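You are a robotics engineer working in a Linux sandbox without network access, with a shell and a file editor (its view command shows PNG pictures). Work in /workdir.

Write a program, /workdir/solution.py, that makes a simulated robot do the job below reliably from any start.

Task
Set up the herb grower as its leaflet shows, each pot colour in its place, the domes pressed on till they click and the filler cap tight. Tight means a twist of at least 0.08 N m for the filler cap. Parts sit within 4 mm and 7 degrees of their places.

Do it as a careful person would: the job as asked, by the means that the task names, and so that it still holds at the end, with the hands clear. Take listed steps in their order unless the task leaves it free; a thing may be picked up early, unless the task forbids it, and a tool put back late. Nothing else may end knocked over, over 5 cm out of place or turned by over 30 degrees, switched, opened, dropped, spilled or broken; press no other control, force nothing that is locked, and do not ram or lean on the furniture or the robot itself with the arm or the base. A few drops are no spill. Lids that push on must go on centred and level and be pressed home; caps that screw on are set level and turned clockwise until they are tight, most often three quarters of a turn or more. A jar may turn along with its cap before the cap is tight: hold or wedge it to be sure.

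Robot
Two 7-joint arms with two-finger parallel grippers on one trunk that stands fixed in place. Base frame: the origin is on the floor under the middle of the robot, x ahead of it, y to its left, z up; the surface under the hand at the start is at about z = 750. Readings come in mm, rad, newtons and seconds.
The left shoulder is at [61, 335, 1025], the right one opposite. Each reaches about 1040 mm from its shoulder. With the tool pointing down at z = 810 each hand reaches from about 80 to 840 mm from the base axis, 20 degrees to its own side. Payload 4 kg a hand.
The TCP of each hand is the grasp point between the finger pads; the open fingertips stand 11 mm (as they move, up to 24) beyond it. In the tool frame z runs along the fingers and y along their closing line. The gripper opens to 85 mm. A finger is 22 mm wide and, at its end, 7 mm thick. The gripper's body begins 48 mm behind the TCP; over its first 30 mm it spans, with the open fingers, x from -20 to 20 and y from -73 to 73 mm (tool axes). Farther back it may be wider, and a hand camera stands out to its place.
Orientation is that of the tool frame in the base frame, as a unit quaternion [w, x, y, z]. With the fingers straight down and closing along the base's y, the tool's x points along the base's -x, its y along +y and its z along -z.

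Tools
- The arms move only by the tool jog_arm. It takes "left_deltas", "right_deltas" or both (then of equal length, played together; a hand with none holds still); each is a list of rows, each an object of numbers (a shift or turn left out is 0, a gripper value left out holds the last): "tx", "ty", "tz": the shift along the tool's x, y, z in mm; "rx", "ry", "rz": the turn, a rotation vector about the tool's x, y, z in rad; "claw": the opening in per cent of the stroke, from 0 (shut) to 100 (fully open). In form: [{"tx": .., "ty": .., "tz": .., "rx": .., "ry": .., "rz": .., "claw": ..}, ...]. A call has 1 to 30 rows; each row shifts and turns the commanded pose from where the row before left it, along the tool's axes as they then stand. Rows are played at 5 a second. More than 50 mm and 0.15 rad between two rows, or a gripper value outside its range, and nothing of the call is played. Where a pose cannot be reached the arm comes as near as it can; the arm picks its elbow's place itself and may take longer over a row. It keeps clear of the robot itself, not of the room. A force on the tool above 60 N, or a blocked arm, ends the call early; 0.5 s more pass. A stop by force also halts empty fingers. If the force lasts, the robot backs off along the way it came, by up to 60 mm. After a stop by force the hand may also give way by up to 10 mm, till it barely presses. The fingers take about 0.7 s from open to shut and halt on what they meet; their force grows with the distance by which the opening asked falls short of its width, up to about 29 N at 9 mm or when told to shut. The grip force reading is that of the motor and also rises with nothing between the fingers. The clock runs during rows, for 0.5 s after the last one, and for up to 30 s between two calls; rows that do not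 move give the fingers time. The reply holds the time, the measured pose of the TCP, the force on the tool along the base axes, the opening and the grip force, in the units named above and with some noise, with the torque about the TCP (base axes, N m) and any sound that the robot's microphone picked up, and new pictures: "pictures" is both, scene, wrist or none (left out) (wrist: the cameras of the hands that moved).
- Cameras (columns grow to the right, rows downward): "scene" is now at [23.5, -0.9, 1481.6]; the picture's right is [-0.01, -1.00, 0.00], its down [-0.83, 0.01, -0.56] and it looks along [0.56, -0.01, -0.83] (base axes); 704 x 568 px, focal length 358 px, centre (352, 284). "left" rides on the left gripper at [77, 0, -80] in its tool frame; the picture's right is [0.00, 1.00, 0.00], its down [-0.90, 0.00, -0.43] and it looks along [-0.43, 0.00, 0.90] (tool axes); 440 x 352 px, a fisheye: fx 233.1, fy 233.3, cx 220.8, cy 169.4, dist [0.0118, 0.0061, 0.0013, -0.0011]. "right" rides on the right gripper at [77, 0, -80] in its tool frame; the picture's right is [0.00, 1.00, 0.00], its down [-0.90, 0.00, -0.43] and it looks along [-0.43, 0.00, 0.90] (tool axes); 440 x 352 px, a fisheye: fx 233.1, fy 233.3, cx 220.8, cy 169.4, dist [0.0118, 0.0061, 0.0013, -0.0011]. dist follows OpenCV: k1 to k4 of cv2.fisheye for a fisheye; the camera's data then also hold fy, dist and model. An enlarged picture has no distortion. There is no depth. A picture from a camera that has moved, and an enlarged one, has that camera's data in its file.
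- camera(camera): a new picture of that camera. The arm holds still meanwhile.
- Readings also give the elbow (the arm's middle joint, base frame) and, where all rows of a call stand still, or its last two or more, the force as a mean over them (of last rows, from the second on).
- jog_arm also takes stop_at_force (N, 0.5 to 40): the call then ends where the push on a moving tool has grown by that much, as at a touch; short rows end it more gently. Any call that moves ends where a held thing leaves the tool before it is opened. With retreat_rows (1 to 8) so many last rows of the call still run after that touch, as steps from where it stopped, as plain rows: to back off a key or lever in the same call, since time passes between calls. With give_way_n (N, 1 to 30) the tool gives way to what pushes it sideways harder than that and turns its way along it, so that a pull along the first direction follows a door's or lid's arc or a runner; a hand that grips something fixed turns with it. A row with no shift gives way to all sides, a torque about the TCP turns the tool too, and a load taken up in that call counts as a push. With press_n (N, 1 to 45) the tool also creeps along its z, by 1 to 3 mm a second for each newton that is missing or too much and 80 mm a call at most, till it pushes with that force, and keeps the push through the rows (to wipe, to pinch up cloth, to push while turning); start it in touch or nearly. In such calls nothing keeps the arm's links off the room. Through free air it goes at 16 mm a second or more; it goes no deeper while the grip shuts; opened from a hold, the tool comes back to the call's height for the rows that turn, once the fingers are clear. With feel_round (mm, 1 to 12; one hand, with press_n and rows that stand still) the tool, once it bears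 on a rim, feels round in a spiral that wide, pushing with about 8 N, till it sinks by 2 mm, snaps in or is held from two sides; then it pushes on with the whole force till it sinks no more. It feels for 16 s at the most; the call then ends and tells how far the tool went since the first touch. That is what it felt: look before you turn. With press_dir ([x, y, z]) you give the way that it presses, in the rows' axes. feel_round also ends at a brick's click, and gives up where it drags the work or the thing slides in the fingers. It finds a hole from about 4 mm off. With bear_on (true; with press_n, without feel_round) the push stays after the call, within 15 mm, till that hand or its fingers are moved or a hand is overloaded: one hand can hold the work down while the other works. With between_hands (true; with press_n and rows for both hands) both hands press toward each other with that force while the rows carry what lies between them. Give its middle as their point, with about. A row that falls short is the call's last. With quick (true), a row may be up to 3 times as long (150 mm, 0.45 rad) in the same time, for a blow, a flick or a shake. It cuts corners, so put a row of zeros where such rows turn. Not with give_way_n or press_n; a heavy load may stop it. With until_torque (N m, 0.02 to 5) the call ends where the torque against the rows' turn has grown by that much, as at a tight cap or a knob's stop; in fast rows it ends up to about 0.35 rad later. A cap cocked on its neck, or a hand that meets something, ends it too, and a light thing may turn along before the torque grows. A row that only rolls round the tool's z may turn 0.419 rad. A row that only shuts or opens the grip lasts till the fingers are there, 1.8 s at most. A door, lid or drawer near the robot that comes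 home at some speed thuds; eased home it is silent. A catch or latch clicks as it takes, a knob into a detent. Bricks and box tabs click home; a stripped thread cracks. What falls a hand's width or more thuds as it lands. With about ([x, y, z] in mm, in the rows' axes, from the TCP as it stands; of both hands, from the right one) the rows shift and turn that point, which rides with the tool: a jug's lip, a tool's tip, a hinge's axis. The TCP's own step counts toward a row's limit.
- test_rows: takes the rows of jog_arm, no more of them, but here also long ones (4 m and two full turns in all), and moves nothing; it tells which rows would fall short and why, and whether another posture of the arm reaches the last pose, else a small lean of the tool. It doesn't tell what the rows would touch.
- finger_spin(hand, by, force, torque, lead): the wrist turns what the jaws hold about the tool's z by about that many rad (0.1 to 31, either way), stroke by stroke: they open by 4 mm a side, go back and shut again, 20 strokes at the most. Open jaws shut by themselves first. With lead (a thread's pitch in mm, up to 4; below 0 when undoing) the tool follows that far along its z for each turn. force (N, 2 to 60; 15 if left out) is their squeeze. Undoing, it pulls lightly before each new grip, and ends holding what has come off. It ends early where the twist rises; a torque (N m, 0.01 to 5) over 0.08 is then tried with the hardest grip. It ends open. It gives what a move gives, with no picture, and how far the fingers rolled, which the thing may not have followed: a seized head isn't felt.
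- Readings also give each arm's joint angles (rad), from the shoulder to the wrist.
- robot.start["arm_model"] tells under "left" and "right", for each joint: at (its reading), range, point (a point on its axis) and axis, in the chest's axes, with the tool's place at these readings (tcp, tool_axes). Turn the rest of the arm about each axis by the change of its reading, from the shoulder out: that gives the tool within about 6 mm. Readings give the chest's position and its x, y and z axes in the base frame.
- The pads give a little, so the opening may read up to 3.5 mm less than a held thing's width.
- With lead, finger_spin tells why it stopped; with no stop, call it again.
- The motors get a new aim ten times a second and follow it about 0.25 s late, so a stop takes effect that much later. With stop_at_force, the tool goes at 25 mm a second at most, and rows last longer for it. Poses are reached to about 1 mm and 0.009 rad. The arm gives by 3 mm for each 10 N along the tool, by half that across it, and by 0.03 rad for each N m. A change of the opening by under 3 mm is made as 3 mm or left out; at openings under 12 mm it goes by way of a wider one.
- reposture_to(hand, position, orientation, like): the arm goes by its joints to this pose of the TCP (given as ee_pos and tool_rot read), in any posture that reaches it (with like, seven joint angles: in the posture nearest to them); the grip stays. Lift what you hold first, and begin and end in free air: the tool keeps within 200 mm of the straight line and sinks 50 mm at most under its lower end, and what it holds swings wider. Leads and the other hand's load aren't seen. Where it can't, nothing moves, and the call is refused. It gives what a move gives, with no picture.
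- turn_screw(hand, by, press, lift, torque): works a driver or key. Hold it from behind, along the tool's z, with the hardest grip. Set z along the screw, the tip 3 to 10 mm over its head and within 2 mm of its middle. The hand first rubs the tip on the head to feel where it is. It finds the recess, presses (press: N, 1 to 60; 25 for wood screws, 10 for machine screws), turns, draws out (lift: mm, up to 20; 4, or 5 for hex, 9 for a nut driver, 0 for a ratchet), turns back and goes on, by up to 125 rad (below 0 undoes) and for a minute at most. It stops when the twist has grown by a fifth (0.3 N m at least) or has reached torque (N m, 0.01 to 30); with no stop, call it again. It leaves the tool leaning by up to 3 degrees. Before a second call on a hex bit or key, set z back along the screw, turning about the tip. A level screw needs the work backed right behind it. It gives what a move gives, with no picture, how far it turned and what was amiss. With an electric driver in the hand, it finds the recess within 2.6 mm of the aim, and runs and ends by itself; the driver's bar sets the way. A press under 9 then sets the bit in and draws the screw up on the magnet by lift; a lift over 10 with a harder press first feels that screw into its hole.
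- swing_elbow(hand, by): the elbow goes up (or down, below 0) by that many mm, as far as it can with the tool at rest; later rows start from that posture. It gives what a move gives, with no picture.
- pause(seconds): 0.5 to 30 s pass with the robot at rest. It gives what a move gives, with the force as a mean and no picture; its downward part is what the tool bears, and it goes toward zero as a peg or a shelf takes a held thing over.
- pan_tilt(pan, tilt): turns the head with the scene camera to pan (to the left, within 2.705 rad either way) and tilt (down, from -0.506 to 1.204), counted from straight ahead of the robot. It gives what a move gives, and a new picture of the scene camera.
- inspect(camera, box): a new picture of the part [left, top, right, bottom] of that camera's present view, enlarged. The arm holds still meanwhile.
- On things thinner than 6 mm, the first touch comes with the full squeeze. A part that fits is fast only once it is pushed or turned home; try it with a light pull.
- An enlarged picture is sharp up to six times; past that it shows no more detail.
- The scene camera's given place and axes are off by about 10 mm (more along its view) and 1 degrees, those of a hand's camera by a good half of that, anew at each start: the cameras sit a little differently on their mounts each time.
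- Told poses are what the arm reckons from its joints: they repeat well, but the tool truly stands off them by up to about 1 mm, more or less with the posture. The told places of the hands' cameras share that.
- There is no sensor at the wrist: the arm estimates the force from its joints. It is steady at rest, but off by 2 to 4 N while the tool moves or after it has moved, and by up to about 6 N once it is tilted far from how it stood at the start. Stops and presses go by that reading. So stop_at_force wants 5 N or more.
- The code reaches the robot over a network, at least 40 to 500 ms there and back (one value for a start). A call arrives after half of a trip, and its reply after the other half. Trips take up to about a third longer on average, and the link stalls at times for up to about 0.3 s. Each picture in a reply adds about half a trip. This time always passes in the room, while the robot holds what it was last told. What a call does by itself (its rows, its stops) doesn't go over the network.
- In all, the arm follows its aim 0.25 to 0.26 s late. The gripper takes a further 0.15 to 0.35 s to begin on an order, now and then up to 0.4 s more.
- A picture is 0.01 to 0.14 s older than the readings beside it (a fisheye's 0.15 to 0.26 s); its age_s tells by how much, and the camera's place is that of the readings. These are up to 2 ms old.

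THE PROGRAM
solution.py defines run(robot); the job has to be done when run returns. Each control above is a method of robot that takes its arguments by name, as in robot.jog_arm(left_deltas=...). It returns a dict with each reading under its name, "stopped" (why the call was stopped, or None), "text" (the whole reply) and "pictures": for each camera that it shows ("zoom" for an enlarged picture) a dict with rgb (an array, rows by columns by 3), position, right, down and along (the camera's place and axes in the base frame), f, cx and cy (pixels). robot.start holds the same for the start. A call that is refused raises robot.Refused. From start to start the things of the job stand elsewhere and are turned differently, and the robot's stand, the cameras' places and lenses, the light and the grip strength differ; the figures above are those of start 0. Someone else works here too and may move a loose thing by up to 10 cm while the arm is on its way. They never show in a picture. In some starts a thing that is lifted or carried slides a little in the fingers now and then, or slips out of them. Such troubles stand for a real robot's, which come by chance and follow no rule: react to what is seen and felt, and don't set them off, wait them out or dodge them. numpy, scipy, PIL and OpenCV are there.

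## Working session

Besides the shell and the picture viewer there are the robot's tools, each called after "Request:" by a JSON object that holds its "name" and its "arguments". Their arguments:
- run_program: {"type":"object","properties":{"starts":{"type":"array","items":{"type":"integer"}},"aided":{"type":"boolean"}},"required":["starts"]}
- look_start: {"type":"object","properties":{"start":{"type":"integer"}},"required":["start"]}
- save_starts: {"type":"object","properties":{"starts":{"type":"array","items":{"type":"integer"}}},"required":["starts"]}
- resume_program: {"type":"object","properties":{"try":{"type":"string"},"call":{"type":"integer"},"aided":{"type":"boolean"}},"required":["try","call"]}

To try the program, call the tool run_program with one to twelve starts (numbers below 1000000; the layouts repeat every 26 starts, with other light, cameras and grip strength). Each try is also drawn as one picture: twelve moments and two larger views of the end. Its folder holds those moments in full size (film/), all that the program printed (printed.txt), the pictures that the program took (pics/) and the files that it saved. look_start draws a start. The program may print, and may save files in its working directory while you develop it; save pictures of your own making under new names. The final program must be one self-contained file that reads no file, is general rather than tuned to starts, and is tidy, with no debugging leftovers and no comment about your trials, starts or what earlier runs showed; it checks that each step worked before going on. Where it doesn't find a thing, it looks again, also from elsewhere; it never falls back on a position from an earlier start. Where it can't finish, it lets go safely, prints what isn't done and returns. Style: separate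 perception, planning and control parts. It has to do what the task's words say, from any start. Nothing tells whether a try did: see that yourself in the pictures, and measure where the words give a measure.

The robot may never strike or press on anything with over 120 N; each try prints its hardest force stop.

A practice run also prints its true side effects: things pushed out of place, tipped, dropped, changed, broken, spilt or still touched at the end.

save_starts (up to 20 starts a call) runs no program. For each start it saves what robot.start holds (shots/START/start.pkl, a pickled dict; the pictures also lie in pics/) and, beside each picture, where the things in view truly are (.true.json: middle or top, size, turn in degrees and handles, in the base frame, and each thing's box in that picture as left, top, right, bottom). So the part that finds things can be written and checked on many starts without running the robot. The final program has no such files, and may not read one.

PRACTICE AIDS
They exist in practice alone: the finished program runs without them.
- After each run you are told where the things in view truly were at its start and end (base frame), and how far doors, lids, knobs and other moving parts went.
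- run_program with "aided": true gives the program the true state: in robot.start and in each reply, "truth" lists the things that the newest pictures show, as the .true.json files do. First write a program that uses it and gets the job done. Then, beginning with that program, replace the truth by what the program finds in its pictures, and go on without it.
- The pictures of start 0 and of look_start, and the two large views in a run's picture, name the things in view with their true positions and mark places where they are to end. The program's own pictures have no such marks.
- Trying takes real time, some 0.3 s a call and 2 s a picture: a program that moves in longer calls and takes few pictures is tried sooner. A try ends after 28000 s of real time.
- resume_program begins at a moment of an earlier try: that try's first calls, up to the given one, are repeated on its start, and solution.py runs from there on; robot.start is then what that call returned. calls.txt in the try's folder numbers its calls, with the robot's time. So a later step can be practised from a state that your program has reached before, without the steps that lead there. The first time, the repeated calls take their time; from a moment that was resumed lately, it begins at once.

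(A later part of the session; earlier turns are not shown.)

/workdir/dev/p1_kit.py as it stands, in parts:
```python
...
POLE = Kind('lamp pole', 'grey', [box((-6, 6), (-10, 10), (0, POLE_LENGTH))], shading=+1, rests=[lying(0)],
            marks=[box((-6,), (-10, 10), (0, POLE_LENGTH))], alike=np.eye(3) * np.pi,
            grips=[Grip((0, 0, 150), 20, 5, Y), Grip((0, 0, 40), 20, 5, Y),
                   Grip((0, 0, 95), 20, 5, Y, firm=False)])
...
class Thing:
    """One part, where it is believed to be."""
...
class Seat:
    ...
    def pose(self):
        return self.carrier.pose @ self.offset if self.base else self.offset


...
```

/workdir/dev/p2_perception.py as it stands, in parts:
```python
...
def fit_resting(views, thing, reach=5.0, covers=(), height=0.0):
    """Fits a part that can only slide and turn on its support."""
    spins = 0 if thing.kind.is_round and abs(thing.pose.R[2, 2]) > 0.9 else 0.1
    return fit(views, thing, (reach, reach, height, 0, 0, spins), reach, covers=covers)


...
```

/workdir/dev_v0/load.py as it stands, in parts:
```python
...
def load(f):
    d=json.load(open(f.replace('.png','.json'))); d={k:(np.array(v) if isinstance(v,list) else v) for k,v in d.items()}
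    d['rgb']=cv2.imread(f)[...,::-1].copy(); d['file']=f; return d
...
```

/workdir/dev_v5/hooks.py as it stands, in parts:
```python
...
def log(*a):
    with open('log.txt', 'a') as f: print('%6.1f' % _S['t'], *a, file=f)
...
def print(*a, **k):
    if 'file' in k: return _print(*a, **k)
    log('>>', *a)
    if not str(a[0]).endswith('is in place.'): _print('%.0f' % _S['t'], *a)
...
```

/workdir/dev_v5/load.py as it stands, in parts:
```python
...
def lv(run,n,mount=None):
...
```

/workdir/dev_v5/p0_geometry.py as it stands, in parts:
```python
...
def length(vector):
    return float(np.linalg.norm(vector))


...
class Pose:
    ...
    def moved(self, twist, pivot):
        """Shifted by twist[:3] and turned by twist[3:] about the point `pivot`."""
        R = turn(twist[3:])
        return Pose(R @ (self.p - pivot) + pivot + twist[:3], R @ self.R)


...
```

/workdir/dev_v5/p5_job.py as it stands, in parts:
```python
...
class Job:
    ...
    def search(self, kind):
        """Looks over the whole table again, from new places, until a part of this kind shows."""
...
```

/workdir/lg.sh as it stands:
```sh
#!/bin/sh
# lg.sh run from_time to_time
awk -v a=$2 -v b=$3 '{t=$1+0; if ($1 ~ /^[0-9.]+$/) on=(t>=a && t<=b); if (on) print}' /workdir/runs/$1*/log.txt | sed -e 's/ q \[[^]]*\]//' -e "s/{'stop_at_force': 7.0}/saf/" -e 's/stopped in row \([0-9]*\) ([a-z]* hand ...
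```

```bash
cd /workdir; ./lg.sh 019_start50 490 700 230 | grep -v "notice\|plan "
```

```text
 498.1 #300 r 24 [ 598.9 -449.8 825.6] yaw 60 tilt -20 F [0.0, -0.4, -3.4] g 64.4 
 498.1 fit 301 dome q 1.00 moved [ 0.7 0.2 -0. ] [0. 0. 0.] 
 501.0 #302 r 11 {'stop_at_force': 7} [ 598.1 -449.2 785.5] yaw 60 tilt -20 F [-1.1, -0.6, -0.2] g 64.4 
 502.9 #303 r 1 [ 598.1 -449.9 786.1] yaw 60 tilt -20 F [-1.2, -1.4, -1.0] g 35.1 
 508.8 #305 r 26 [600.7 5. 906.2] yaw -64 tilt -20 F [-0.7, -0.1, -0.3] g 35.1 
 508.8 fit 306 dome q 0.92 moved [-0.2 -0.3 0. ] [-0.1 0. -0. ] 
 508.8 fit 306 dome q 0.96 moved [ 0.1 -0.8 0.6] [-0.1 0.2 0. ] 
 508.8 fit 306 purple pot q 0.99 moved [-0.2 0.2 0. ] [0. 0. 0.] true-err [-0.8 1.1 -0. ] tilt 0 yaw 54.0
 508.8 fit 306 purple pot q 0.99 moved [ 0.1 -0.2 0.4] [0. 0. 0.] true-err [-0.7 0.8 0.3] tilt 0 yaw 54.0
 510.4 #307 r 3 [600.1 8. 887.6] yaw -64 tilt -20 F [-1.0, -0.3, -1.1] g 37.2 
 512.2 #308 r 6 {'stop_at_force': 7} [600.3 7.9 875.4] yaw -64 tilt -20 F [-0.6, -0.8, -2.2] g 37.6 
 513.6 #309 r 5 {'stop_at_force': 7} [600.5 8. 871.8] yaw -64 tilt -20 F [0.6, -1.2, -1.6] g 37.6 TOUCH5 
 515.0 #310 r 6 {'stop_at_force': 7} [599.9 8. 871.4] yaw -64 tilt -20 F [0.1, -0.8, -1.3] g 37.6 TOUCH4 
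 516.6 #311 r 5 {'press_n': 12} [600.4 7.4 870.3] yaw -64 tilt -21 F [-1.3, -2.8, 11.2] g 37.6 
 533.3 #312 r 5 {'press_n': 28, 'feel_round': 3} [600.6 3.1 864.7] yaw -65 tilt -19 F [-1.0, -2.5, 9.0] g 37.6 {'went': [0.1, -4.4, -5.9]} 
 534.9 #313 r 5 {'press_n': 28} [600.3 4.9 861.2] yaw -65 tilt -20 F [-4.9, -5.4, 26.2] g 37.6 {'heard': 'snap'} 
 536.0 #314 r 3 [600.2 5. 861.4] yaw -65 tilt -19 F [-2.1, -4.0, 18.3] g 37.6 
 537.6 #315 r 1 [599.9 5.3 860.6] yaw -65 tilt -19 F [-1.7, -1.7, -0.1] g 49.2 
 538.8 #316 r 3 [598. 3.8 892.9] yaw -65 tilt -20 F [-0.7, -0.2, -0.2] g 49.2 
 540.0 #318 r 3 [600.1 2.4 919. ] yaw -65 tilt -20 F [-1.4, -0.1, 1.1] g 85.1 
 540.0 fit 319 pot deck q 1.00 moved [ 1.7 -0.7 0. ] [0. 0. 0.2] true-err [-0.6 1.5 -0. ] tilt 0 yaw -90.0
 540.0 fit 319 dome q 0.80 moved [-1.3 -1.9 -2.2] [-0. 0.1 0. ] 
 540.0 >> The dome is in place.
 540.0 == state 319 before dome 14
 568.7 #321 r 18 [ 678.9 -344. 850.9] yaw 15 tilt 0 F [-0.7, 0.1, -1.9] g 85.1 
 568.7 fit 322 dome q 0.92 moved [ 0. -0. 0.] [ 0. -0. -0.] 
 571.2 #324 r 3 [ 679.4 -343.9 823.4] yaw 15 tilt -0 F [-1.4, 0.6, -0.8] g 64.4 
 571.2 fit 325 dome q 0.93 moved [ 0.1 -0.1 0. ] [ 0. -0. 0.] 
 574.1 #326 r 11 {'stop_at_force': 7} [ 679.2 -343.2 782.7] yaw 15 tilt -0 F [-1.2, -1.1, -1.0] g 64.4 
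 576.0 #327 r 1 [ 679.4 -343.3 783.2] yaw 15 tilt -0 F [-0.8, -1.2, -0.8] g 35.5 
 580.2 #329 r 18 [589.4 -75.2 902.8] yaw 45 tilt 0 F [-0.2, 1.0, 0.4] g 35.5 
 580.2 fit 330 dome q 0.97 moved [ 0.3 -0.7 0. ] [-0.1 -0. -0. ] 
 580.2 fit 330 dome q 0.98 moved [ 0.2 -0.9 -0.9] [ 0.1 -0.5 -0. ] 
 580.2 fit 330 yellow pot q 0.76 moved [ 0.1 -0.2 0. ] [ 0. 0. -0.] true-err [-0.6 -1.2 -0. ] tilt 0 yaw -26.0
 580.2 fit 330 yellow pot q 0.97 moved [0.2 0.4 1. ] [ 0. 0. -0.] true-err [-0.4 -0.8 1. ] tilt 0 yaw -26.0
 582.0 #331 r 4 [599. -65.5 883.8] yaw 45 tilt -0 F [-0.8, -0.1, -0.4] g 37.6 
 583.7 #332 r 6 {'stop_at_force': 7} [599.5 -65.2 874.2] yaw 45 tilt -0 F [0.6, -1.7, -0.8] g 38.0 
 585.1 #333 r 5 {'stop_at_force': 7} [598.9 -65.7 868.7] yaw 45 tilt -0 F [1.3, -0.9, -0.6] g 38.0 TOUCH4 
 586.5 #334 r 5 {'stop_at_force': 7} [599.2 -65.6 868.3] yaw 45 tilt -0 F [1.1, -0.9, -0.7] g 38.0 TOUCH4 
 588.0 #335 r 5 {'press_n': 12} [601.2 -63.9 866. ] yaw 45 tilt 0 F [-1.6, -1.5, 11.2] g 38.0 
 594.8 #336 r 5 {'press_n': 28, 'feel_round': 3} [600. -63.1 860.1] yaw 45 tilt 3 F [-0.1, 0.9, 2.3] g 38.0 {'went': [-1.0, 0.8, -5.9]} S5 (right hand): it sank and bears again, or is held from two sides 
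 596.3 #337 r 5 {'press_n': 28} [600.5 -63.5 859.1] yaw 45 tilt 3 F [-8.3, -5.0, 27.7] g 38.0 {'heard': 'snap'} 
 597.5 #338 r 3 [600.6 -63.5 859.1] yaw 45 tilt 3 F [-4.2, -3.2, 17.2] g 38.0 
 599.5 #339 r 1 [600.4 -63.6 859.1] yaw 45 tilt 3 F [0.7, 0.4, -1.1] g 48.8 
 600.6 #340 r 3 [600.2 -62.1 893.1] yaw 45 tilt 3 F [-1.2, -0.2, -1.7] g 48.8 
 601.9 #342 r 3 [588.7 -76.5 917.7] yaw 45 tilt 3 F [0.2, 0.6, -2.2] g 84.7 
 601.9 fit 343 pot deck q 0.93 moved [0.9 1.2 0. ] [-0. 0. 0.2] true-err [-0.1 -0.9 -0. ] tilt 0 yaw -90.0
 601.9 fit 343 dome q 0.92 moved [ 0.5 0.8 -0.9] [0.1 0.1 0. ] 
 601.9 >> The dome is in place.
 601.9 == state 343 before dome 15
 628.1 #345 r 12 [ 371.2 -412. 852.8] yaw 15 tilt -0 F [0.5, 0.8, -0.1] g 84.7 
 628.1 fit 346 dome q 0.92 moved [-0. -0. -0.] [-0. -0. -0.] true-err [ 0.1 -0.8 0.5] tilt 0 yaw -140.0
 631.0 #348 r 3 [ 369.4 -412.4 823.9] yaw 15 tilt 0 F [-1.1, -1.6, 1.1] g 64.0 
 631.0 fit 349 dome q 0.98 moved [ 0.8 0.5 -0. ] [ 0. -0. 0.] true-err [ 0.9 -0.3 0.5] tilt 0 yaw -140.0
 633.9 #350 r 11 {'stop_at_force': 7} [ 370.3 -413.1 782.9] yaw 15 tilt 0 F [0.6, -0.5, -0.5] g 64.0 
 636.0 #351 r 1 [ 370.2 -413. 783.1] yaw 15 tilt 0 F [0.8, -0.4, -0.7] g 35.5 
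 642.0 #353 r 27 [531.9 35.1 901.7] yaw 75 tilt 0 F [-1.7, -0.6, -1.3] g 35.5 
 642.0 fit 354 dome q 0.86 moved [ 0.7 -0.1 0. ] [-0.1 -0.1 -0. ] true-err [ 0.5 -1. 0.1] tilt 0 yaw -82.0
 642.0 fit 354 dome q 0.96 moved [0.8 0.3 0.7] [-0.3 -0. -0. ] true-err [ 0.6 -0.7 0.8] tilt 0 yaw -82.0
 642.0 fit 354 yellow pot q 0.98 moved [-0.1 -0.2 0. ] [-0. -0. 0.] true-err [ 0.1 -1.8 -0. ] tilt 0 yaw -41.0
 642.0 fit 354 yellow pot q 0.98 moved [0.1 0.2 0.8] [-0. -0. 0.] true-err [ 0.3 -1.5 0.8] tilt 0 yaw -41.0
 643.7 #355 r 4 [532.8 48.8 883.5] yaw 75 tilt 0 F [-0.9, -1.4, -0.6] g 37.6 
 645.5 #356 r 6 {'stop_at_force': 7} [532.1 49. 872.3] yaw 75 tilt 1 F [-0.6, 0.4, -0.3] g 37.6 
 647.0 #357 r 5 {'stop_at_force': 7} [533.1 49.4 867.9] yaw 75 tilt 0 F [-1.5, -0.6, -0.4] g 37.6 TOUCH5 
 648.5 #358 r 6 {'stop_at_force': 7} [531.9 48.6 867.9] yaw 75 tilt 1 F [-1.1, 0.3, -0.3] g 37.6 TOUCH5 
 650.0 #359 r 5 {'press_n': 12} [532.6 50.1 866.2] yaw 75 tilt 1 F [-1.0, 1.0, 10.7] g 37.6 
 655.7 #360 r 5 {'press_n': 28, 'feel_round': 3} [532.9 51.9 860.5] yaw 75 tilt 4 F [0.6, -0.7, 0.7] g 37.2 {'went': [-0.1, 1.6, -5.6]} S5 (right hand): it sank and bears again, or is held from two sides 
 657.3 #361 r 5 {'press_n': 28} [533. 52.4 859.5] yaw 75 tilt 4 F [-6.5, -7.8, 27.5] g 37.2 
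 658.5 #362 r 3 [532.9 52.5 859.7] yaw 75 tilt 4 F [-3.2, -4.2, 16.0] g 37.2 
 660.6 #363 r 1 [533. 52.3 860.7] yaw 75 tilt 4 F [-0.8, -1.1, -1.5] g 49.2 
 661.8 #364 r 3 [532.3 52.9 892.8] yaw 75 tilt 3 F [1.7, -0.1, -1.1] g 49.2 
 663.4 #366 r 5 [533.4 49. 919. ] yaw 60 tilt 0 F [1.0, 0.3, -0.7] g 0.0 
 666.4 #367 r 12 {'stop_at_force': 7} [533.5 49. 890.4] yaw 60 tilt -0 F [-0.5, -0.5, 1.4] g 0.0 
 667.9 #368 r 5 {'press_n': 28} [534. 49.3 888.7] yaw 60 tilt 0 F [-6.7, -6.5, 27.2] g 0.0 {'heard': 'snap'} 
 669.1 #369 r 3 [534.1 49.1 888.8] yaw 60 tilt 0 F [-3.2, -3.3, 16.2] g 0.0 
 670.2 #370 r 3 [533.7 49.2 906.2] yaw 60 tilt -0 F [0.1, 0.2, -0.5] g 0.0 
 671.5 #372 r 3 [527.9 39.9 919.3] yaw 60 tilt -0 F [1.4, 0.0, 1.7] g 85.1 
 671.5 fit 373 pot deck q 0.81 moved [ 0.5 0.8 -0. ] [-0. -0. -0.4] true-err [-0.2 -0.9 -0. ] tilt 0 yaw -90.0
 671.5 fit 373 dome q 0.74 moved [ 0.6 1.4 -1.2] [ 0. -0. -0.] true-err [ 0.6 -0.3 -1.4] tilt 0 yaw -87.0
 671.5 >> The dome is in place.
 671.5 == state 373 before dome 16
 699.0 #375 r 13 [662.9 -33.3 882.5] yaw 0 tilt 40 F [2.7, -2.5, -1.1] g 85.1 
```

```bash
cd /workdir; cat > t33.py <<'E'
import glob,re,numpy as np
for f in sorted(glob.glob('runs/0*/log.txt')):
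    L=open(f).read().split('\n'); tank=None
    for i,l in enumerate(L):
        m=re.search(r'calibrated on \d+ tank \[([^\]]*)\]',l)
        if m: tank=np.array(m.group(1).split(),float)
        if 'left the fingers' in l and '>>' in l:
            js=[k for k in L[max(0,i-6):i] if ' jog_ ' in k]
            ps=[np.array(re.search(r' \[([-\d. ]*)\] yaw',k).group(1).split(),float) for k in js]
            st=re.search(r'stopped in row (\d+)',js[-1]); n=re.search(r'jog_ [lr] (\d+)',js[-1]).group(1)
            print(f[5:-8], l[:60].replace('Looking again: ',''), 'rel', None if tank is None else (ps[-1]-tank).round(), 'from', None if tank is None or len(ps)<2 else (ps[-2]-tank).round(), st and st.group(1), n)
E
python3 t33.py
```

```text
015_start9  918.8 >> Trouble: the lamp left the fingers. rel [  96. -289.  140.] from [  97. -288.   31.] 4 23
016_start47  579.4 >> the dome left the fingers. rel [ -10. -304.  149.] from [  -1. -420.   35.] 8 21
016_start47  596.2 >> the dome left the fingers. rel [-120. -284.  148.] from [-151. -402.   35.] 9 21
019_start29  373.1 >> the plug left the fingers. rel [ -26. -105.  170.] from [  -2. -490.   63.] 21 29
019_start35  481.0 >> the plug left the fingers. rel [-161. -293.   82.] from [-138. -377.   25.] 24 30
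019_start41  429.0 >> the dome left the fingers. rel [ 96.  -8. 138.] from [132. -52.  35.] 7 14
```

```bash
cd /workdir; ls runs | awk -F_ '{print $1}' | uniq -c | tr '\n' ' '; echo; grep -H -i "slip\|left the\|dropped\|fell" runs/*/printed.txt | cut -c1-200 | head -40; ls runs/019_start29; cat runs/019_start29/printed.txt
```

```text
      1 002       1 004       1 005       6 006       1 007       1 008       2 009       2 010       4 011       1 012       1 013       1 014       4 015       2 016       2 017      12 018      12 019 
runs/015_start9/printed.txt:919 Trouble: the lamp left the fingers.
runs/016_start47/printed.txt:579 Looking again: the dome left the fingers.
runs/016_start47/printed.txt:596 Looking again: the dome left the fingers.
runs/019_start29/printed.txt:373 Looking again: the plug left the fingers.
runs/019_start35/printed.txt:481 Looking again: the plug left the fingers.
runs/019_start41/printed.txt:429 Looking again: the dome left the fingers.
calls.txt
film
film.png
log.txt
map.png
ov
pics
printed.txt
solution.py
states
views
373 Looking again: the plug left the fingers.
420 Starting this step anew: no grasp on a plug is free.
493 Starting this step anew: no grasp on a plug is free.
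570 Giving up: no grasp on a plug is free.
582 Not in place: plug, dome, dome, dome, dome, dome, filler cap, level float, lamp pole, lamp.
```

```bash
cd /workdir; ./lg.sh 019_start29 355 470 230 | head -70
```

```text
 361.0 #230 r 21 [ 564.2 -501.2 864.1] yaw -90 tilt 25 F [-0.4, -1.2, -0.3] g 84.8 
 361.0 notice [231] 0.5s plug [ 563.1 -536.2 777. ] 0.98; dome [ 649.1 -511.3 768.5] 0.83
 361.0 fit 231 plug q 1.00 moved [-0. 0. 0.] [-0. -0. 0.] true-err [ 0.1 -1.2 0. ] tilt 0 yaw 68.0
 361.0 plan plug [ 563.1 -536.2 777. ] 0.7s cost 2.5 side -1 pick [ 563.1 -530.3 813.3] yaw -90 tilt 25 gap 50 drop 12.2 -> seat [532.5 -7. 851.2] yaw 75 tilt 25
 363.8 #233 r 3 [ 563.2 -530.7 844.8] yaw -90 tilt 25 F [0.3, -1.0, -0.2] g 50.8 
 363.8 fit 234 plug q 1.00 moved [0.1 0.4 0. ] [ 0. -0. -0.] true-err [ 0.1 -0.8 0. ] tilt 0 yaw 68.0
 366.4 #235 r 8 {'stop_at_force': 7} [ 563.1 -530.3 812.5] yaw -90 tilt 25 F [-0.3, -0.3, 1.3] g 50.8 
 368.3 #236 r 1 [ 563.1 -530.4 812.9] yaw -90 tilt 25 F [-0.2, -0.5, 1.7] g 24.8 
 373.1 #238 r 29 [ 539.9 -145.3 920.3] yaw 32 tilt 10 F [-0.4, 1.2, 0.7] g 0.0 {'heard': 'thud'} S21 (right hand): the held thing left the tool 
 373.1 >> Looking again: the plug left the fingers.
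 374.3 #239 r 3 [ 539.7 -145.1 960.9] yaw 32 tilt 10 F [1.5, 0.4, 0.6] g 0.0 
 375.6 #241 r 3 [ 574.6 -153.4 973.7] yaw 32 tilt 10 F [0.1, -0.6, 0.8] g 82.7 
 375.6 notice [242] 0.4s plug [ 613.8 -179. 761.2] tilt 87 0.77
 375.6 plan plug [ 613.8 -179. 761.2] 0.2s NONE
 375.6 plan plug [ 783.1 -480.7 777. ] 0.8s cost 2.0 side -1 pick [ 778.3 -480.7 813.2] yaw 0 tilt 20 gap 50 drop 12.2 -> seat [531.7 -5.4 851.1] yaw 60 tilt 20
 380.2 #244 r 11 [ 757. -481.2 868.2] yaw 0 tilt 20 F [-0.3, -0.2, -0.3] g 84.8 
 380.2 notice [245] 0.4s plug [ 783.2 -480.2 777. ] 0.97; filler cap [ 816. -536.5 757. ] 0.91
 380.2 fit 245 plug q 1.00 moved [ 0. -0. 0.] [-0. 0. -0.] true-err [ 0.2 -1.2 0. ] tilt 0 yaw -80.0
 380.2 plan plug [ 783.2 -480.2 777. ] 0.7s cost 2.0 side -1 pick [ 778.4 -480.2 813.2] yaw 0 tilt 20 gap 50 drop 12.2 -> seat [531.7 -5.4 851.1] yaw 60 tilt 20
 382.7 #247 r 3 [ 777.9 -479.3 843.7] yaw 0 tilt 20 F [0.1, -0.7, 0.8] g 50.8 
 382.7 fit 248 plug q 1.00 moved [-0.5 -0.9 0. ] [ 0. -0. -0.] true-err [-0.3 -2.1 0. ] tilt 0 yaw -80.0
 385.3 #249 r 8 {'stop_at_force': 7} [ 778.3 -480.4 813.4] yaw -0 tilt 20 F [-0.1, -0.3, 1.9] g 50.8 
 386.8 #250 r 1 [ 778.3 -480.4 813.9] yaw -0 tilt 20 F [0.0, -0.3, 2.1] g 24.4 
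 393.5 #252 r 30 [533.3 -4.4 922.6] yaw 60 tilt 20 F [0.8, -0.8, 0.8] g 23.9 
 393.5 fit 253 plug q 0.77 moved [ 0.2 -0.6 0. ] [ 0.2 -0.3 0. ] true-err [ 0.2 -2. -3.3] tilt 0 yaw -20.0
 393.5 fit 253 plug q 1.00 moved [0.6 0.4 1.8] [-0. 0.3 0. ] true-err [ 0.7 -0.8 -0. ] tilt 0 yaw -20.0
 393.5 fit 253 yellow pot q 0.89 moved [0.3 0.1 0. ] [-0. 0. 0.] true-err [ 0.8 -0.7 0.1] tilt 0 yaw -124.0
 393.5 fit 253 yellow pot q 0.95 moved [-0. -0. 1.2] [-0. 0. 0.] true-err [ 0.8 -0.7 1.3] tilt 0 yaw -124.0
 395.3 #254 r 3 [532. -4.5 903.4] yaw 60 tilt 20 F [0.0, 1.3, 1.7] g 23.9 
 397.1 #255 r 6 {'stop_at_force': 7} [532. -4.4 892.1] yaw 60 tilt 20 F [0.3, 0.9, 1.5] g 23.9 
 399.5 #256 r 8 {'stop_at_force': 7} [532.6 -4.1 860.4] yaw 60 tilt 20 F [0.3, -0.3, 0.8] g 23.9 
 400.7 #257 r 1 [532.3 -4.4 861.6] yaw 60 tilt 20 F [0.1, 0.2, 2.2] g 35.6 
 401.9 #258 r 3 [532.4 -4.3 906.2] yaw 60 tilt 20 F [0.8, 0.0, 0.8] g 35.6 
 403.8 #260 r 3 [520.7 -26.1 896.5] yaw 60 tilt 20 F [0.8, -0.1, 0.5] g 85.3 
 403.8 fit 261 pot deck q 0.87 moved [-0.9 -0. 0. ] [ 0. -0. 0.] true-err [-0.2 -0.8 0.1] tilt 0 yaw -90.0
 403.8 fit 261 plug q 1.00 moved [1. 0.8 0.8] [-0.2 0.3 -0. ] true-err [-0.1 -0.9 0.6] tilt 0 yaw -20.0
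 403.8 >> The plug is in place.
 403.8 == state 261 before plug 11
 403.8 plan plug [ 613.8 -179. 761.2] 0.1s NONE
 407.1 #263 r 11 [ 613.2 -179.2 873.3] yaw 0 tilt 0 F [-0.4, -0.2, 0.6] g 85.3 
 411.0 #266 r 15 [ 613. -178.8 853.7] yaw -90 tilt -0 F [1.1, -1.3, -0.2] g 85.3 
 418.0 #269 r 30 [ 613.6 -179.6 872.9] yaw 128 tilt -0 F [0.1, 1.0, 1.0] g 85.3 
 420.4 #270 r 9 [ 613.9 -179.1 872.5] yaw 180 tilt 0 F [-0.8, 0.3, 0.6] g 85.3 
 420.4 study [264, 267, 271] 5.0s plug [ 613.8 -179. 761.2] -> [ 615. -179.2 761.2] tilt 87 bottom 750.0 0.74 true-err [ 1. -1.2 0.2] tilt 87 yaw -106.0
 420.4 plan plug [ 615. -179.2 761.2] 0.1s NONE
 420.4 >> Starting this step anew: no grasp on a plug is free.
 431.8 #273 r 27 [ 420.3 -519.2 1081.5] yaw -0 tilt 10 F [1.3, -0.6, -1.2] g 85.3 
 433.8 #275 l 5 [ 430.9 500.2 1149.6] yaw -0 tilt 25 F [0.9, -0.9, -1.2] g 85.3 
 437.4 #278 l 9 [ 719.9 500.9 1150. ] yaw 0 tilt 25 F [-0.8, -0.5, -4.1] g 85.3 
 440.1 #281 l 9 [ 720.2 209.3 1151. ] yaw 0 tilt 25 F [-0.5, -0.5, -1.7] g 85.3 
 442.9 #284 l 9 [ 430.3 210.5 1149.8] yaw 0 tilt 25 F [1.4, -0.4, -2.9] g 85.3 
 442.9 notice [276, 279, 282, 285] 10.6s lamp pole [500.9 453.9 756. ] tilt 90 0.96
 lamp [ 697.6 -338.4 765.9] 0.96
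 rack [ 505.2 -338.3 762.5] 0.93
 filler cap [ 816. -536.5 757. ] 0.91
 level float [ 566.8 -301.4 790. ] 0.84
 dome [ 649.1 -511.3 768.5] 0.83
 dome [ 719.3 -127.5 768.5] 0.82
 dome [ 597. -418.6 768.5] 0.81
 plug [ 615. -179.2 761.2] tilt 87 0.74
 dome [ 527.7 -701.4 768.5] 0.73
 dome [723.9 -28.2 768.5] 0.72
 dome [ 407.1 -349.1 768.5] 0.70
 lamp pole [863. 771.4 756. ] tilt 90 0.63
 lamp pole [578. 696.5 756. ] tilt 90 0.60
 lamp pole [796.7 32.1 756. ] tilt 90 0.53
 456.3 #287 l 10 [ 421.6 520.6 1079.4] yaw -0 tilt 10 F [0.0, -0.8, -1.3] g 85.3 
 458.1 #289 r 5 [ 429.6 -500.3 1149.8] yaw 0 tilt 25 F [-1.1, 0.5, 1.6] g 85.3 
 461.0 #292 r 9 [ 719.8 -499.4 1150.7] yaw -0 tilt 25 F [0.3, -1.2, 1.5] g 85.3 
 463.7 #295 r 9 [ 719.6 -210.6 1148.1] yaw 0 tilt 25 F [0.3, -0.9, 0.6] g 85.3 
```

```bash
cd /workdir; cat dev/load.py; cat t32.py; cat t17.py; cat dev/sub.py
```

```text
import glob,json,cv2,numpy as np,time,pickle,sys
sys.path.insert(0,'/workdir')
from mont import mont
for f in sorted(glob.glob('/workdir/dev/p[0-9]_*.py')): exec(compile(open(f).read(),f,'exec'))
np.set_printoptions(suppress=True,precision=2,linewidth=220)
_h=open('/workdir/dev/hooks.py').read(); exec(_h[_h.index('def draw('):_h.index('_look = Hand')])
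KN={k.name:k for k in KINDS+[TANK]}
class Cam: pass
_cams={}
def lv(run,n,mount=None):
    run=glob.glob(f'/workdir/runs/{run}*')[0] if '/' not in run else run
    d=pickle.load(open(f'{run}/views/{n:04d}.pkl','rb'))
    if (run,d['name']) not in _cams:
        c=Cam(); c.name=d['name']; c.wood=d['wood']; c.mount=np.zeros(6)
        for f in sorted(glob.glob(f'{run}/views/*.pkl'))[::-1]:
            e=pickle.load(open(f,'rb'))
            if e['name']==c.name: c.mount=e['mount']; c.wood=e['wood']; break
        _cams[run,d['name']]=c
    p,R=d['told']; raw=cv2.imdecode(d['jpg'],1)
    v=View(dict(rgb=raw,position=p,right=R[:,0],down=R[:,1],along=R[:,2],f=d['f'],cx=d['centre'][0]+.5,cy=d['centre'][1]+.5),_cams[run,d['name']],d['fingers'])
    T=lambda L:[Thing(KN[n],Pose(p,R),s) for n,p,R,s in L]
    v.n=n; v.raw=raw; v.tool=Pose(*d['tool']); v.truth=d['truth']; v.built=T(d['built']); v.loose=T(d['loose']); v.load=(T(d['load']) or [None])[0]
    return v
def nums(run):
    run=glob.glob(f'/workdir/runs/{run}*')[0] if '/' not in run else run
    return [int(f[-8:-4]) for f in sorted(glob.glob(f'{run}/views/*.pkl'))]
def survey(run):
    N=nums(run); V=[lv(run,n) for n in N[:15]]
    return [v for v in V if v.eye().p[2]>1200][:8],V[14].built[0]
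def mapim(b):
    a=np.clip((b.clutter-TABLE)*.77,0,255).astype(np.uint8); g=paint(b.things())-TABLE; g=np.clip((g>0)*80+g*2,0,255).astype(np.uint8)
    return np.dstack([np.where(a>0,120,0).astype(np.uint8),g,a])[::-1,::-1]
M=(255,0,255)
exec(open('dev/load.py').read())
rng=np.random.default_rng(1)
hole=TANK.holes[1:]
plate_=DECK.seated.marks[0]+Z*(TANK_RIM-DECK_LIP)
variants=dict(olddeck=(TANK.showing(TANK.marks[1:],hole),1),dark=(TANK.showing([plate_,hole[0][0]],shading=-1),2),any=(TANK.showing([plate_,TANK.marks[1]],hole),2),deck=(TANK.showing([plate_],shading=-1),2))
print(list(variants))
for run in sorted(glob.glob('/workdir/runs/01[4579]_*')):
    for n in nums(run)[-14:]:
        d=pickle.load(open(f'{run}/views/{n:04d}.pkl','rb'))
        if not d['load'] or d['load'][0][0]!='lamp pole': continue
        v=lv(run,n); s=''
        for k,(kind,c) in variants.items():
            covers=[v.load]+v.built[c:]; t=v.built[0]
            pose,q=seek(v,Thing(kind,t.pose),4,.5,(0.,),covers)
            w=[]
            for a in (0,1.6,3.1,4.7):
                p2,q2=seek(v,Thing(kind,t.pose.shifted(np.array([np.cos(a),np.sin(a),0])*12)),4,.5,(0.,),covers); w.append(q2 if length(p2.p-pose.p)>2 else 0)
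            s+=' | %.2f %s w%.2f'%(q,(pose.p-t.pose.p)[:2].round(1),max(w))
        T=[t for t in (v.truth or []) if t['name']=='pot deck']
        print(run[-11:],n,s,T and (np.array(T[0]['centre'])-v.built[1].middle)[:2].round(1))
exec(open('/workdir/dev/load.py').read())
import zlib
def state(run,n):
    d=pickle.loads(zlib.decompress(open(glob.glob(f'/workdir/runs/{run}*/states/{n:04d}.z')[0],'rb').read()))
    T=lambda L:[Thing(KN[n],Pose(p,R),q) for n,p,R,q in L]
    built=T(d['built']); b=Bench(built[0]); b.built=built; b.loose=T(d['loose']); b.clutter=d['clutter']
    S=leaflet()
    for s,t in zip(S,built): s.part=t
    return b,S,S[len(built)]
def tl(p):
    c=turn_onto(p.R[:,2],-Z)@p.R[:,0]
    return '%s yaw %.0f tilt %.0f'%(p.p.round(1),np.degrees(bearing(c)),np.degrees(np.arcsin(p.R[2,0])))
def chain(b,thing,seat):
    put=False
    for i in range(4):
        t0=time.time(); p=plan_part(thing,seat,b,put,[])
        if p is None: print('NONE %.1fs'%(time.time()-t0)); return
        end=p.seat.pose@p.symmetry
        print('  %.1fs cost %.1f side %d grip %s gap %.0f pick %s -> %s %s tilt %.0f'%(time.time()-t0,p.cost,p.side,p.grip.point,p.gap,tl(p.pick),'seat' if p.seat is seat else 'STOP',tl(end@thing.pose.inverse()@p.pick),np.degrees(angle_between(end.R[:,2],Z))))
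        if p.seat is seat: return
        thing.pose=end; put=True
if __name__=='__main__':
    b,S,seat=state('015_start21',253)
    chain(b,b.parts(PLUG)[0],seat)
    for n,rest in ((89,1),(89,2)):
        b,S,seat=state('015_start21',n); t=b.parts(seat.kind)[0]; t.pose=resting(t.kind,t.kind.rests[rest],1.0,(430,250),TABLE); print(t.kind.name,rest); chain(b,t,seat)
    for R in (lying(0),turn(Y*np.pi)):
        b,S,seat=state('015_start1',sorted(int(f[-6:-2]) for f in glob.glob('runs/015_start1/states/*'))[11]); t=b.parts(seat.kind)[0]; t.pose=resting(t.kind,R,1.0,(430,250),TABLE); print(t.kind.name); chain(b,t,seat)
def sub(f,*pairs):
    f='/workdir/dev/'+f
    s=open(f).read()
    for a,b in zip(pairs[::2],pairs[1::2]):
        assert s.count(a)==1,(f,a,s.count(a))
        s=s.replace(a,b)
    open(f,'w').write(s)
def between(f,a,b,new):
    f='/workdir/dev/'+f
    s=open(f).read()
    assert s.count(a)==1,(f,a,s.count(a))
    i=s.index(a); j=s.index(b,i+1) if b else len(s)
    open(f,'w').write(s[:i]+new+s[j:])
```

```bash
cd /workdir; cat > t34.py <<'E'
exec(open('dev/load.py').read())
import re
# is_still_there views of non-round parts: quality right / displaced
for run in sorted(glob.glob('/workdir/runs/01[4579]_*')):
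    L=open(run+'/log.txt').read().split('\n')
    for i,l in enumerate(L[:-1]):
        m=re.search(r'fit (\d+) (lamp pole|lamp|pot deck) q',l)
        if not m or ' jog_' not in L[i-1] or ' fit ' in L[i+1]: continue
        v=lv(run,int(m.group(1)))
        if v.load: continue
        T=[t for t in v.loose if t.kind.name==m.group(2)]
        if not T: continue
        t=min(T,key=lambda t:length(t.middle-v.tool.p)); cov=[o for o in v.built+v.loose if o is not t]
        if t.kind is not POLE: continue
        s=''
        for k in (t.kind,t.kind.held):
            p,q=fit_resting([v],Thing(k,t.pose),3.,cov); w=[]
            for a in (0,1.6,3.1,4.7):
                d=t.pose.R@np.array([0,np.cos(a)*33,np.sin(a)*33]); t2=Thing(k,t.pose.moved(np.r_[d,0,0,.15],t.middle))
                p2,q2=fit_resting([v],t2,3.,cov); w.append(q2 if length(p2.p-t2.pose.p)<6 else 0)
            s+=' | %.2f %.1f w%.2f'%(q,length(p(k.middle)-t.middle),max(w))
        print(run[-11:],v.n,s)
E
python3 t34.py; grep -h "fit .* pot deck q 0\.[0-7]" runs/019*/log.txt | cut -c1-130
```

```text
/014_start2 488  | 0.00 0.0 w0.00 | 0.00 0.0 w0.00
017_start47 505  | 0.62 0.5 w0.14 | 0.66 0.1 w0.40
017_start47 518  | 0.55 0.4 w0.13 | 0.62 0.7 w0.34
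019_start26 443  | 0.58 0.1 w0.15 | 0.56 0.1 w0.39
019_start26 456  | 0.69 1.4 w0.20 | 0.72 0.3 w0.41
019_start27 454  | 0.65 0.8 w0.17 | 0.63 0.7 w0.36
019_start27 467  | 0.55 0.1 w0.15 | 0.59 0.1 w0.32
019_start28 447  | 0.63 1.5 w0.21 | 0.64 0.7 w0.44
019_start28 460  | 0.55 0.2 w0.18 | 0.61 0.2 w0.37
019_start28 479  | 0.53 0.2 w0.27 | 0.64 0.3 w0.37
019_start28 492  | 0.54 0.7 w0.22 | 0.51 0.7 w0.39
019_start30 457  | 0.66 0.7 w0.11 | 0.57 0.8 w0.39
019_start30 470  | 0.54 0.3 w0.09 | 0.67 0.3 w0.39
019_start31 470  | 0.62 0.4 w0.18 | 0.51 0.3 w0.39
019_start31 483  | 0.56 1.2 w0.22 | 0.70 0.8 w0.34
019_start35 507  | 0.56 0.4 w0.10 | 0.54 0.1 w0.36
019_start35 520  | 0.66 1.0 w0.12 | 0.70 0.5 w0.43
019_start37 463  | 0.64 0.7 w0.08 | 0.56 0.9 w0.33
019_start37 476  | 0.42 0.7 w0.12 | 0.71 1.0 w0.39
019_start41 549  | 0.50 0.9 w0.14 | 0.65 1.2 w0.43
019_start41 562  | 0.54 0.7 w0.11 | 0.63 0.7 w0.32
019_start42 454  | 0.67 0.3 w0.14 | 0.63 0.3 w0.34
019_start42 469  | 0.74 0.2 w0.11 | 0.81 0.2 w0.29
019_start44 570  | 0.63 0.7 w0.12 | 0.57 0.6 w0.37
019_start44 583  | 0.36 2.8 w0.14 | 0.41 1.4 w0.35
019_start44 589  | 0.52 2.2 w0.18 | 0.56 1.0 w0.38
019_start50 470  | 0.66 0.5 w0.09 | 0.61 0.8 w0.30
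019_start50 483  | 0.60 0.2 w0.17 | 0.65 0.1 w0.35
  97.6     fit 54 pot deck q 0.65 moved [0.2 0.4 0. ] [-0. -0.  0.] true-err [ 1.3 -0.2  0.5] tilt 0 yaw -14.0
 105.7     fit 59 pot deck q 0.76 moved [0.1 0.1 0.2] [-0.  -0.1  0.1] true-err [ 0.1 -0.5  0.4] tilt 0 yaw -90.0
 175.8     fit 116 pot deck q 0.74 moved [ 0.3 -0.2  0. ] [-0. -0.  0.] true-err [ 1.2 -2.2  0. ] tilt 0 yaw -90.0
 175.8     fit 116 pot deck q 0.77 moved [-0.1  0.2  1.4] [-0. -0. -0.] true-err [ 1.1 -2.1  1.4] tilt 0 yaw -90.0
 247.4     fit 164 pot deck q 0.71 moved [-0.2  0.2  0. ] [-0.  0. -0.] true-err [ 2.  -1.9  0. ] tilt 0 yaw -90.0
 247.4     fit 164 pot deck q 0.74 moved [-0.1  0.1  0.8] [-0.  0. -0.] true-err [ 1.9 -1.8  0.8] tilt 0 yaw -90.0
 757.2     fit 471 pot deck q 0.77 moved [ 0.6  0.9 -0. ] [ 0. -0. -0.] true-err [ 0.9 -1.9  0. ] tilt 0 yaw -91.0
 102.0     fit 54 pot deck q 0.60 moved [ 0.3 -0.1  0. ] [ 0.   0.  -0.1] true-err [-1.  -1.   0.5] tilt 0 yaw 163.0
 110.3     fit 59 pot deck q 0.78 moved [0.2 0.1 0.2] [ 0.1 -0.1 -0. ] true-err [-0.6  0.3  0.6] tilt 0 yaw -90.0
 226.4     fit 141 pot deck q 0.79 moved [-0.2 -0.1  0. ] [0. 0. 0.] true-err [ 0.3 -0.3  0. ] tilt 0 yaw -90.0
 351.2     fit 229 pot deck q 0.72 moved [1.2 0.3 0. ] [-0.  0.  0.] true-err [-0.   0.2  0. ] tilt 0 yaw -90.0
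 119.6     fit 54 pot deck q 0.71 moved [-0.4 -0.2  0. ] [ 0.  -0.  -0.1] true-err [-0.3 -0.5  0.5] tilt 0 yaw -94.0
 130.0     fit 59 pot deck q 0.79 moved [0.2 0.1 0.1] [ 0.  -0.1  0.3] true-err [-0.4 -0.4  0.5] tilt 0 yaw -90.0
 333.9     fit 166 pot deck q 0.79 moved [ 0.2 -0.1  0. ] [-0.  0.  0.] true-err [ 0.  -1.6 -0. ] tilt 0 yaw -90.0
 333.9     fit 166 pot deck q 0.79 moved [-0.   0.1  0.2] [-0.  0.  0.] true-err [ 0.  -1.5  0.2] tilt 0 yaw -90.0
 684.8     fit 361 pot deck q 0.76 moved [-0.6 -0.7  0. ] [-0.  0.  0.] true-err [-0.1 -0.1 -0. ] tilt 0 yaw -90.0
 101.0     fit 54 pot deck q 0.75 moved [0.3 0.3 0. ] [ 0. -0. -0.] true-err [ 1.2 -0.4  0.5] tilt 0 yaw -163.0
 109.3     fit 59 pot deck q 0.75 moved [0.1 0.1 0.2] [ 0.1 -0.  -0.2] true-err [ 0.6  0.2 -0.2] tilt 0 yaw -91.0
 109.3     fit 59 pot deck q 0.77 moved [ 0.2  0.  -0.6] [ 0.   0.4 -0.2] true-err [0.6 0.2 0.2] tilt 0 yaw -91.0
 257.2     fit 160 pot deck q 0.66 moved [-0.1 -0.5  0. ] [-0.  0.  0.] true-err [-0.2 -1.8  0.1] tilt 0 yaw -90.0
 115.1     fit 54 pot deck q 0.75 moved [ 0.3 -0.1  0. ] [-0.  -0.  -0.1] true-err [-0.4  0.2  0.5] tilt 0 yaw 163.0
 124.6     fit 59 pot deck q 0.72 moved [-0.3  0.  -0.1] [-0. -0.  0.] true-err [ 0.1 -0.1 -0.1] tilt 0 yaw -90.0
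 124.6     fit 59 pot deck q 0.78 moved [-0.3 -0.   0.3] [ 0.1 -0.1  0. ] true-err [ 0.1 -0.1 -0.4] tilt 0 yaw -90.0
 185.0     fit 97 pot deck q 0.76 moved [-0.2  0.2  0. ] [ 0. -0.  0.] true-err [ 1.  -1.7  0. ] tilt 0 yaw -90.0
 185.0     fit 97 pot deck q 0.79 moved [-0.1  0.1  0.9] [ 0. -0.  0.] true-err [ 0.9 -1.6  1. ] tilt 0 yaw -90.0
 115.9     fit 54 pot deck q 0.77 moved [0.4 0.  0. ] [-0. -0.  0.] true-err [-0.9 -0.2  0.5] tilt 0 yaw 177.0
 776.4     fit 408 pot deck q 0.21 moved [ 1.5 -0.6 -0. ] [-0.  -0.  -0.4] true-err [-4.4  1.8 -0. ] tilt 0 yaw -93.0
 803.8     fit 421 pot deck q 0.19 moved [-0. -0.  0.] [0. 0. 0.] true-err [-3.5  3.3 -0. ] tilt 0 yaw -93.0
 803.8     fit 421 pot deck q 0.19 moved [-0. -0. -0.] [-0.  0.  0.] true-err [-3.5  3.3 -0. ] tilt 0 yaw -93.0
 868.4     fit 454 pot deck q 0.00 moved [0. 0. 0.] [0. 0. 0.] true-err [-0.  -0.2 -0. ] tilt 0 yaw -93.0
 868.4     fit 454 pot deck q 0.00 moved [0. 0. 0.] [0. 0. 0.] true-err [-0.  -0.2 -0. ] tilt 0 yaw -93.0
 114.1     fit 54 pot deck q 0.52 moved [0.3 0.1 0. ] [-0.  0.  0.] true-err [ 1.  -0.   0.5] tilt 0 yaw -90.0
 104.7     fit 54 pot deck q 0.55 moved [ 0.2 -0.8  0. ] [ 0.   0.  -0.1] true-err [ 0.1 -0.5  0.5] tilt 0 yaw -154.0
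 113.9     fit 59 pot deck q 0.72 moved [ 0.  -0.   0.2] [ 0.2 -0.2  0. ] true-err [ 0.1  0.3 -0.1] tilt 0 yaw -90.0
 280.0     fit 166 pot deck q 0.76 moved [0.2 0.1 0. ] [-0.  0.  0.] true-err [ 1.8 -0.6 -0. ] tilt 0 yaw -90.0
 102.9     fit 54 pot deck q 0.54 moved [-0.2  1.1  0. ] [-0.   0.   0.1] true-err [-0.4  0.3  0.5] tilt 0 yaw -25.0
 111.7     fit 59 pot deck q 0.60 moved [-0.  -0.1 -0.1] [ 0.   0.2 -0.2] true-err [-0.4  0.1  1.4] tilt 2 yaw -90.0
 174.9     fit 105 pot deck q 0.78 moved [0.8 0.4 0. ] [ 0.  0. -0.] true-err [0.2 0.9 0.1] tilt 0 yaw -90.0
 246.9     fit 154 pot deck q 0.70 moved [0. 0. 0.] [-0.  0. -0.] true-err [ 0.9 -0.8  0.1] tilt 0 yaw -90.0
 116.9     fit 54 pot deck q 0.47 moved [-0.4 -0.2  0. ] [-0. -0. -0.] true-err [ 0.2 -0.2  0.5] tilt 0 yaw 81.0
 193.3     fit 97 pot deck q 0.72 moved [ 0.6 -0.1  0. ] [-0. -0. -0.] true-err [ 2.1 -0.3 -0.1] tilt 0 yaw -90.0
 193.3     fit 97 pot deck q 0.72 moved [-0.4  0.2  1.1] [-0. -0.  0.] true-err [ 1.7 -0.1  1. ] tilt 0 yaw -90.0
 271.4     fit 144 pot deck q 0.79 moved [-0.2  0.2 -0. ] [-0.  0. -0.] true-err [ 0.8 -1.7 -0.1] tilt 0 yaw -90.0
 103.5     fit 54 pot deck q 0.65 moved [-0.3  0.7  0. ] [ 0. -0.  0.] true-err [2.6 0.7 0.5] tilt 0 yaw 16.0
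 261.8     fit 159 pot deck q 0.78 moved [-0.2  0.3 -0. ] [ 0. -0. -0.] true-err [ 0.4  0.1 -0. ] tilt 0 yaw -90.0
  98.1     fit 54 pot deck q 0.75 moved [ 0.1 -0.4  0. ] [-0. -0. -0.] true-err [1.  0.2 0.5] tilt 0 yaw -62.0
 106.2     fit 59 pot deck q 0.79 moved [-0.   0.   0.1] [ 0.  -0.1 -0.2] true-err [0.1 0.1 0.4] tilt 0 yaw -90.0
 106.2     fit 59 pot deck q 0.79 moved [0.1 0.  0.6] [ 0.   0.1 -0.2] true-err [0.  0.1 0.4] tilt 0 yaw -90.0
 244.9     fit 161 pot deck q 0.75 moved [-0.1 -0.   0. ] [-0.  0. -0.] true-err [ 0.7 -2.  -0. ] tilt 0 yaw -90.0
```

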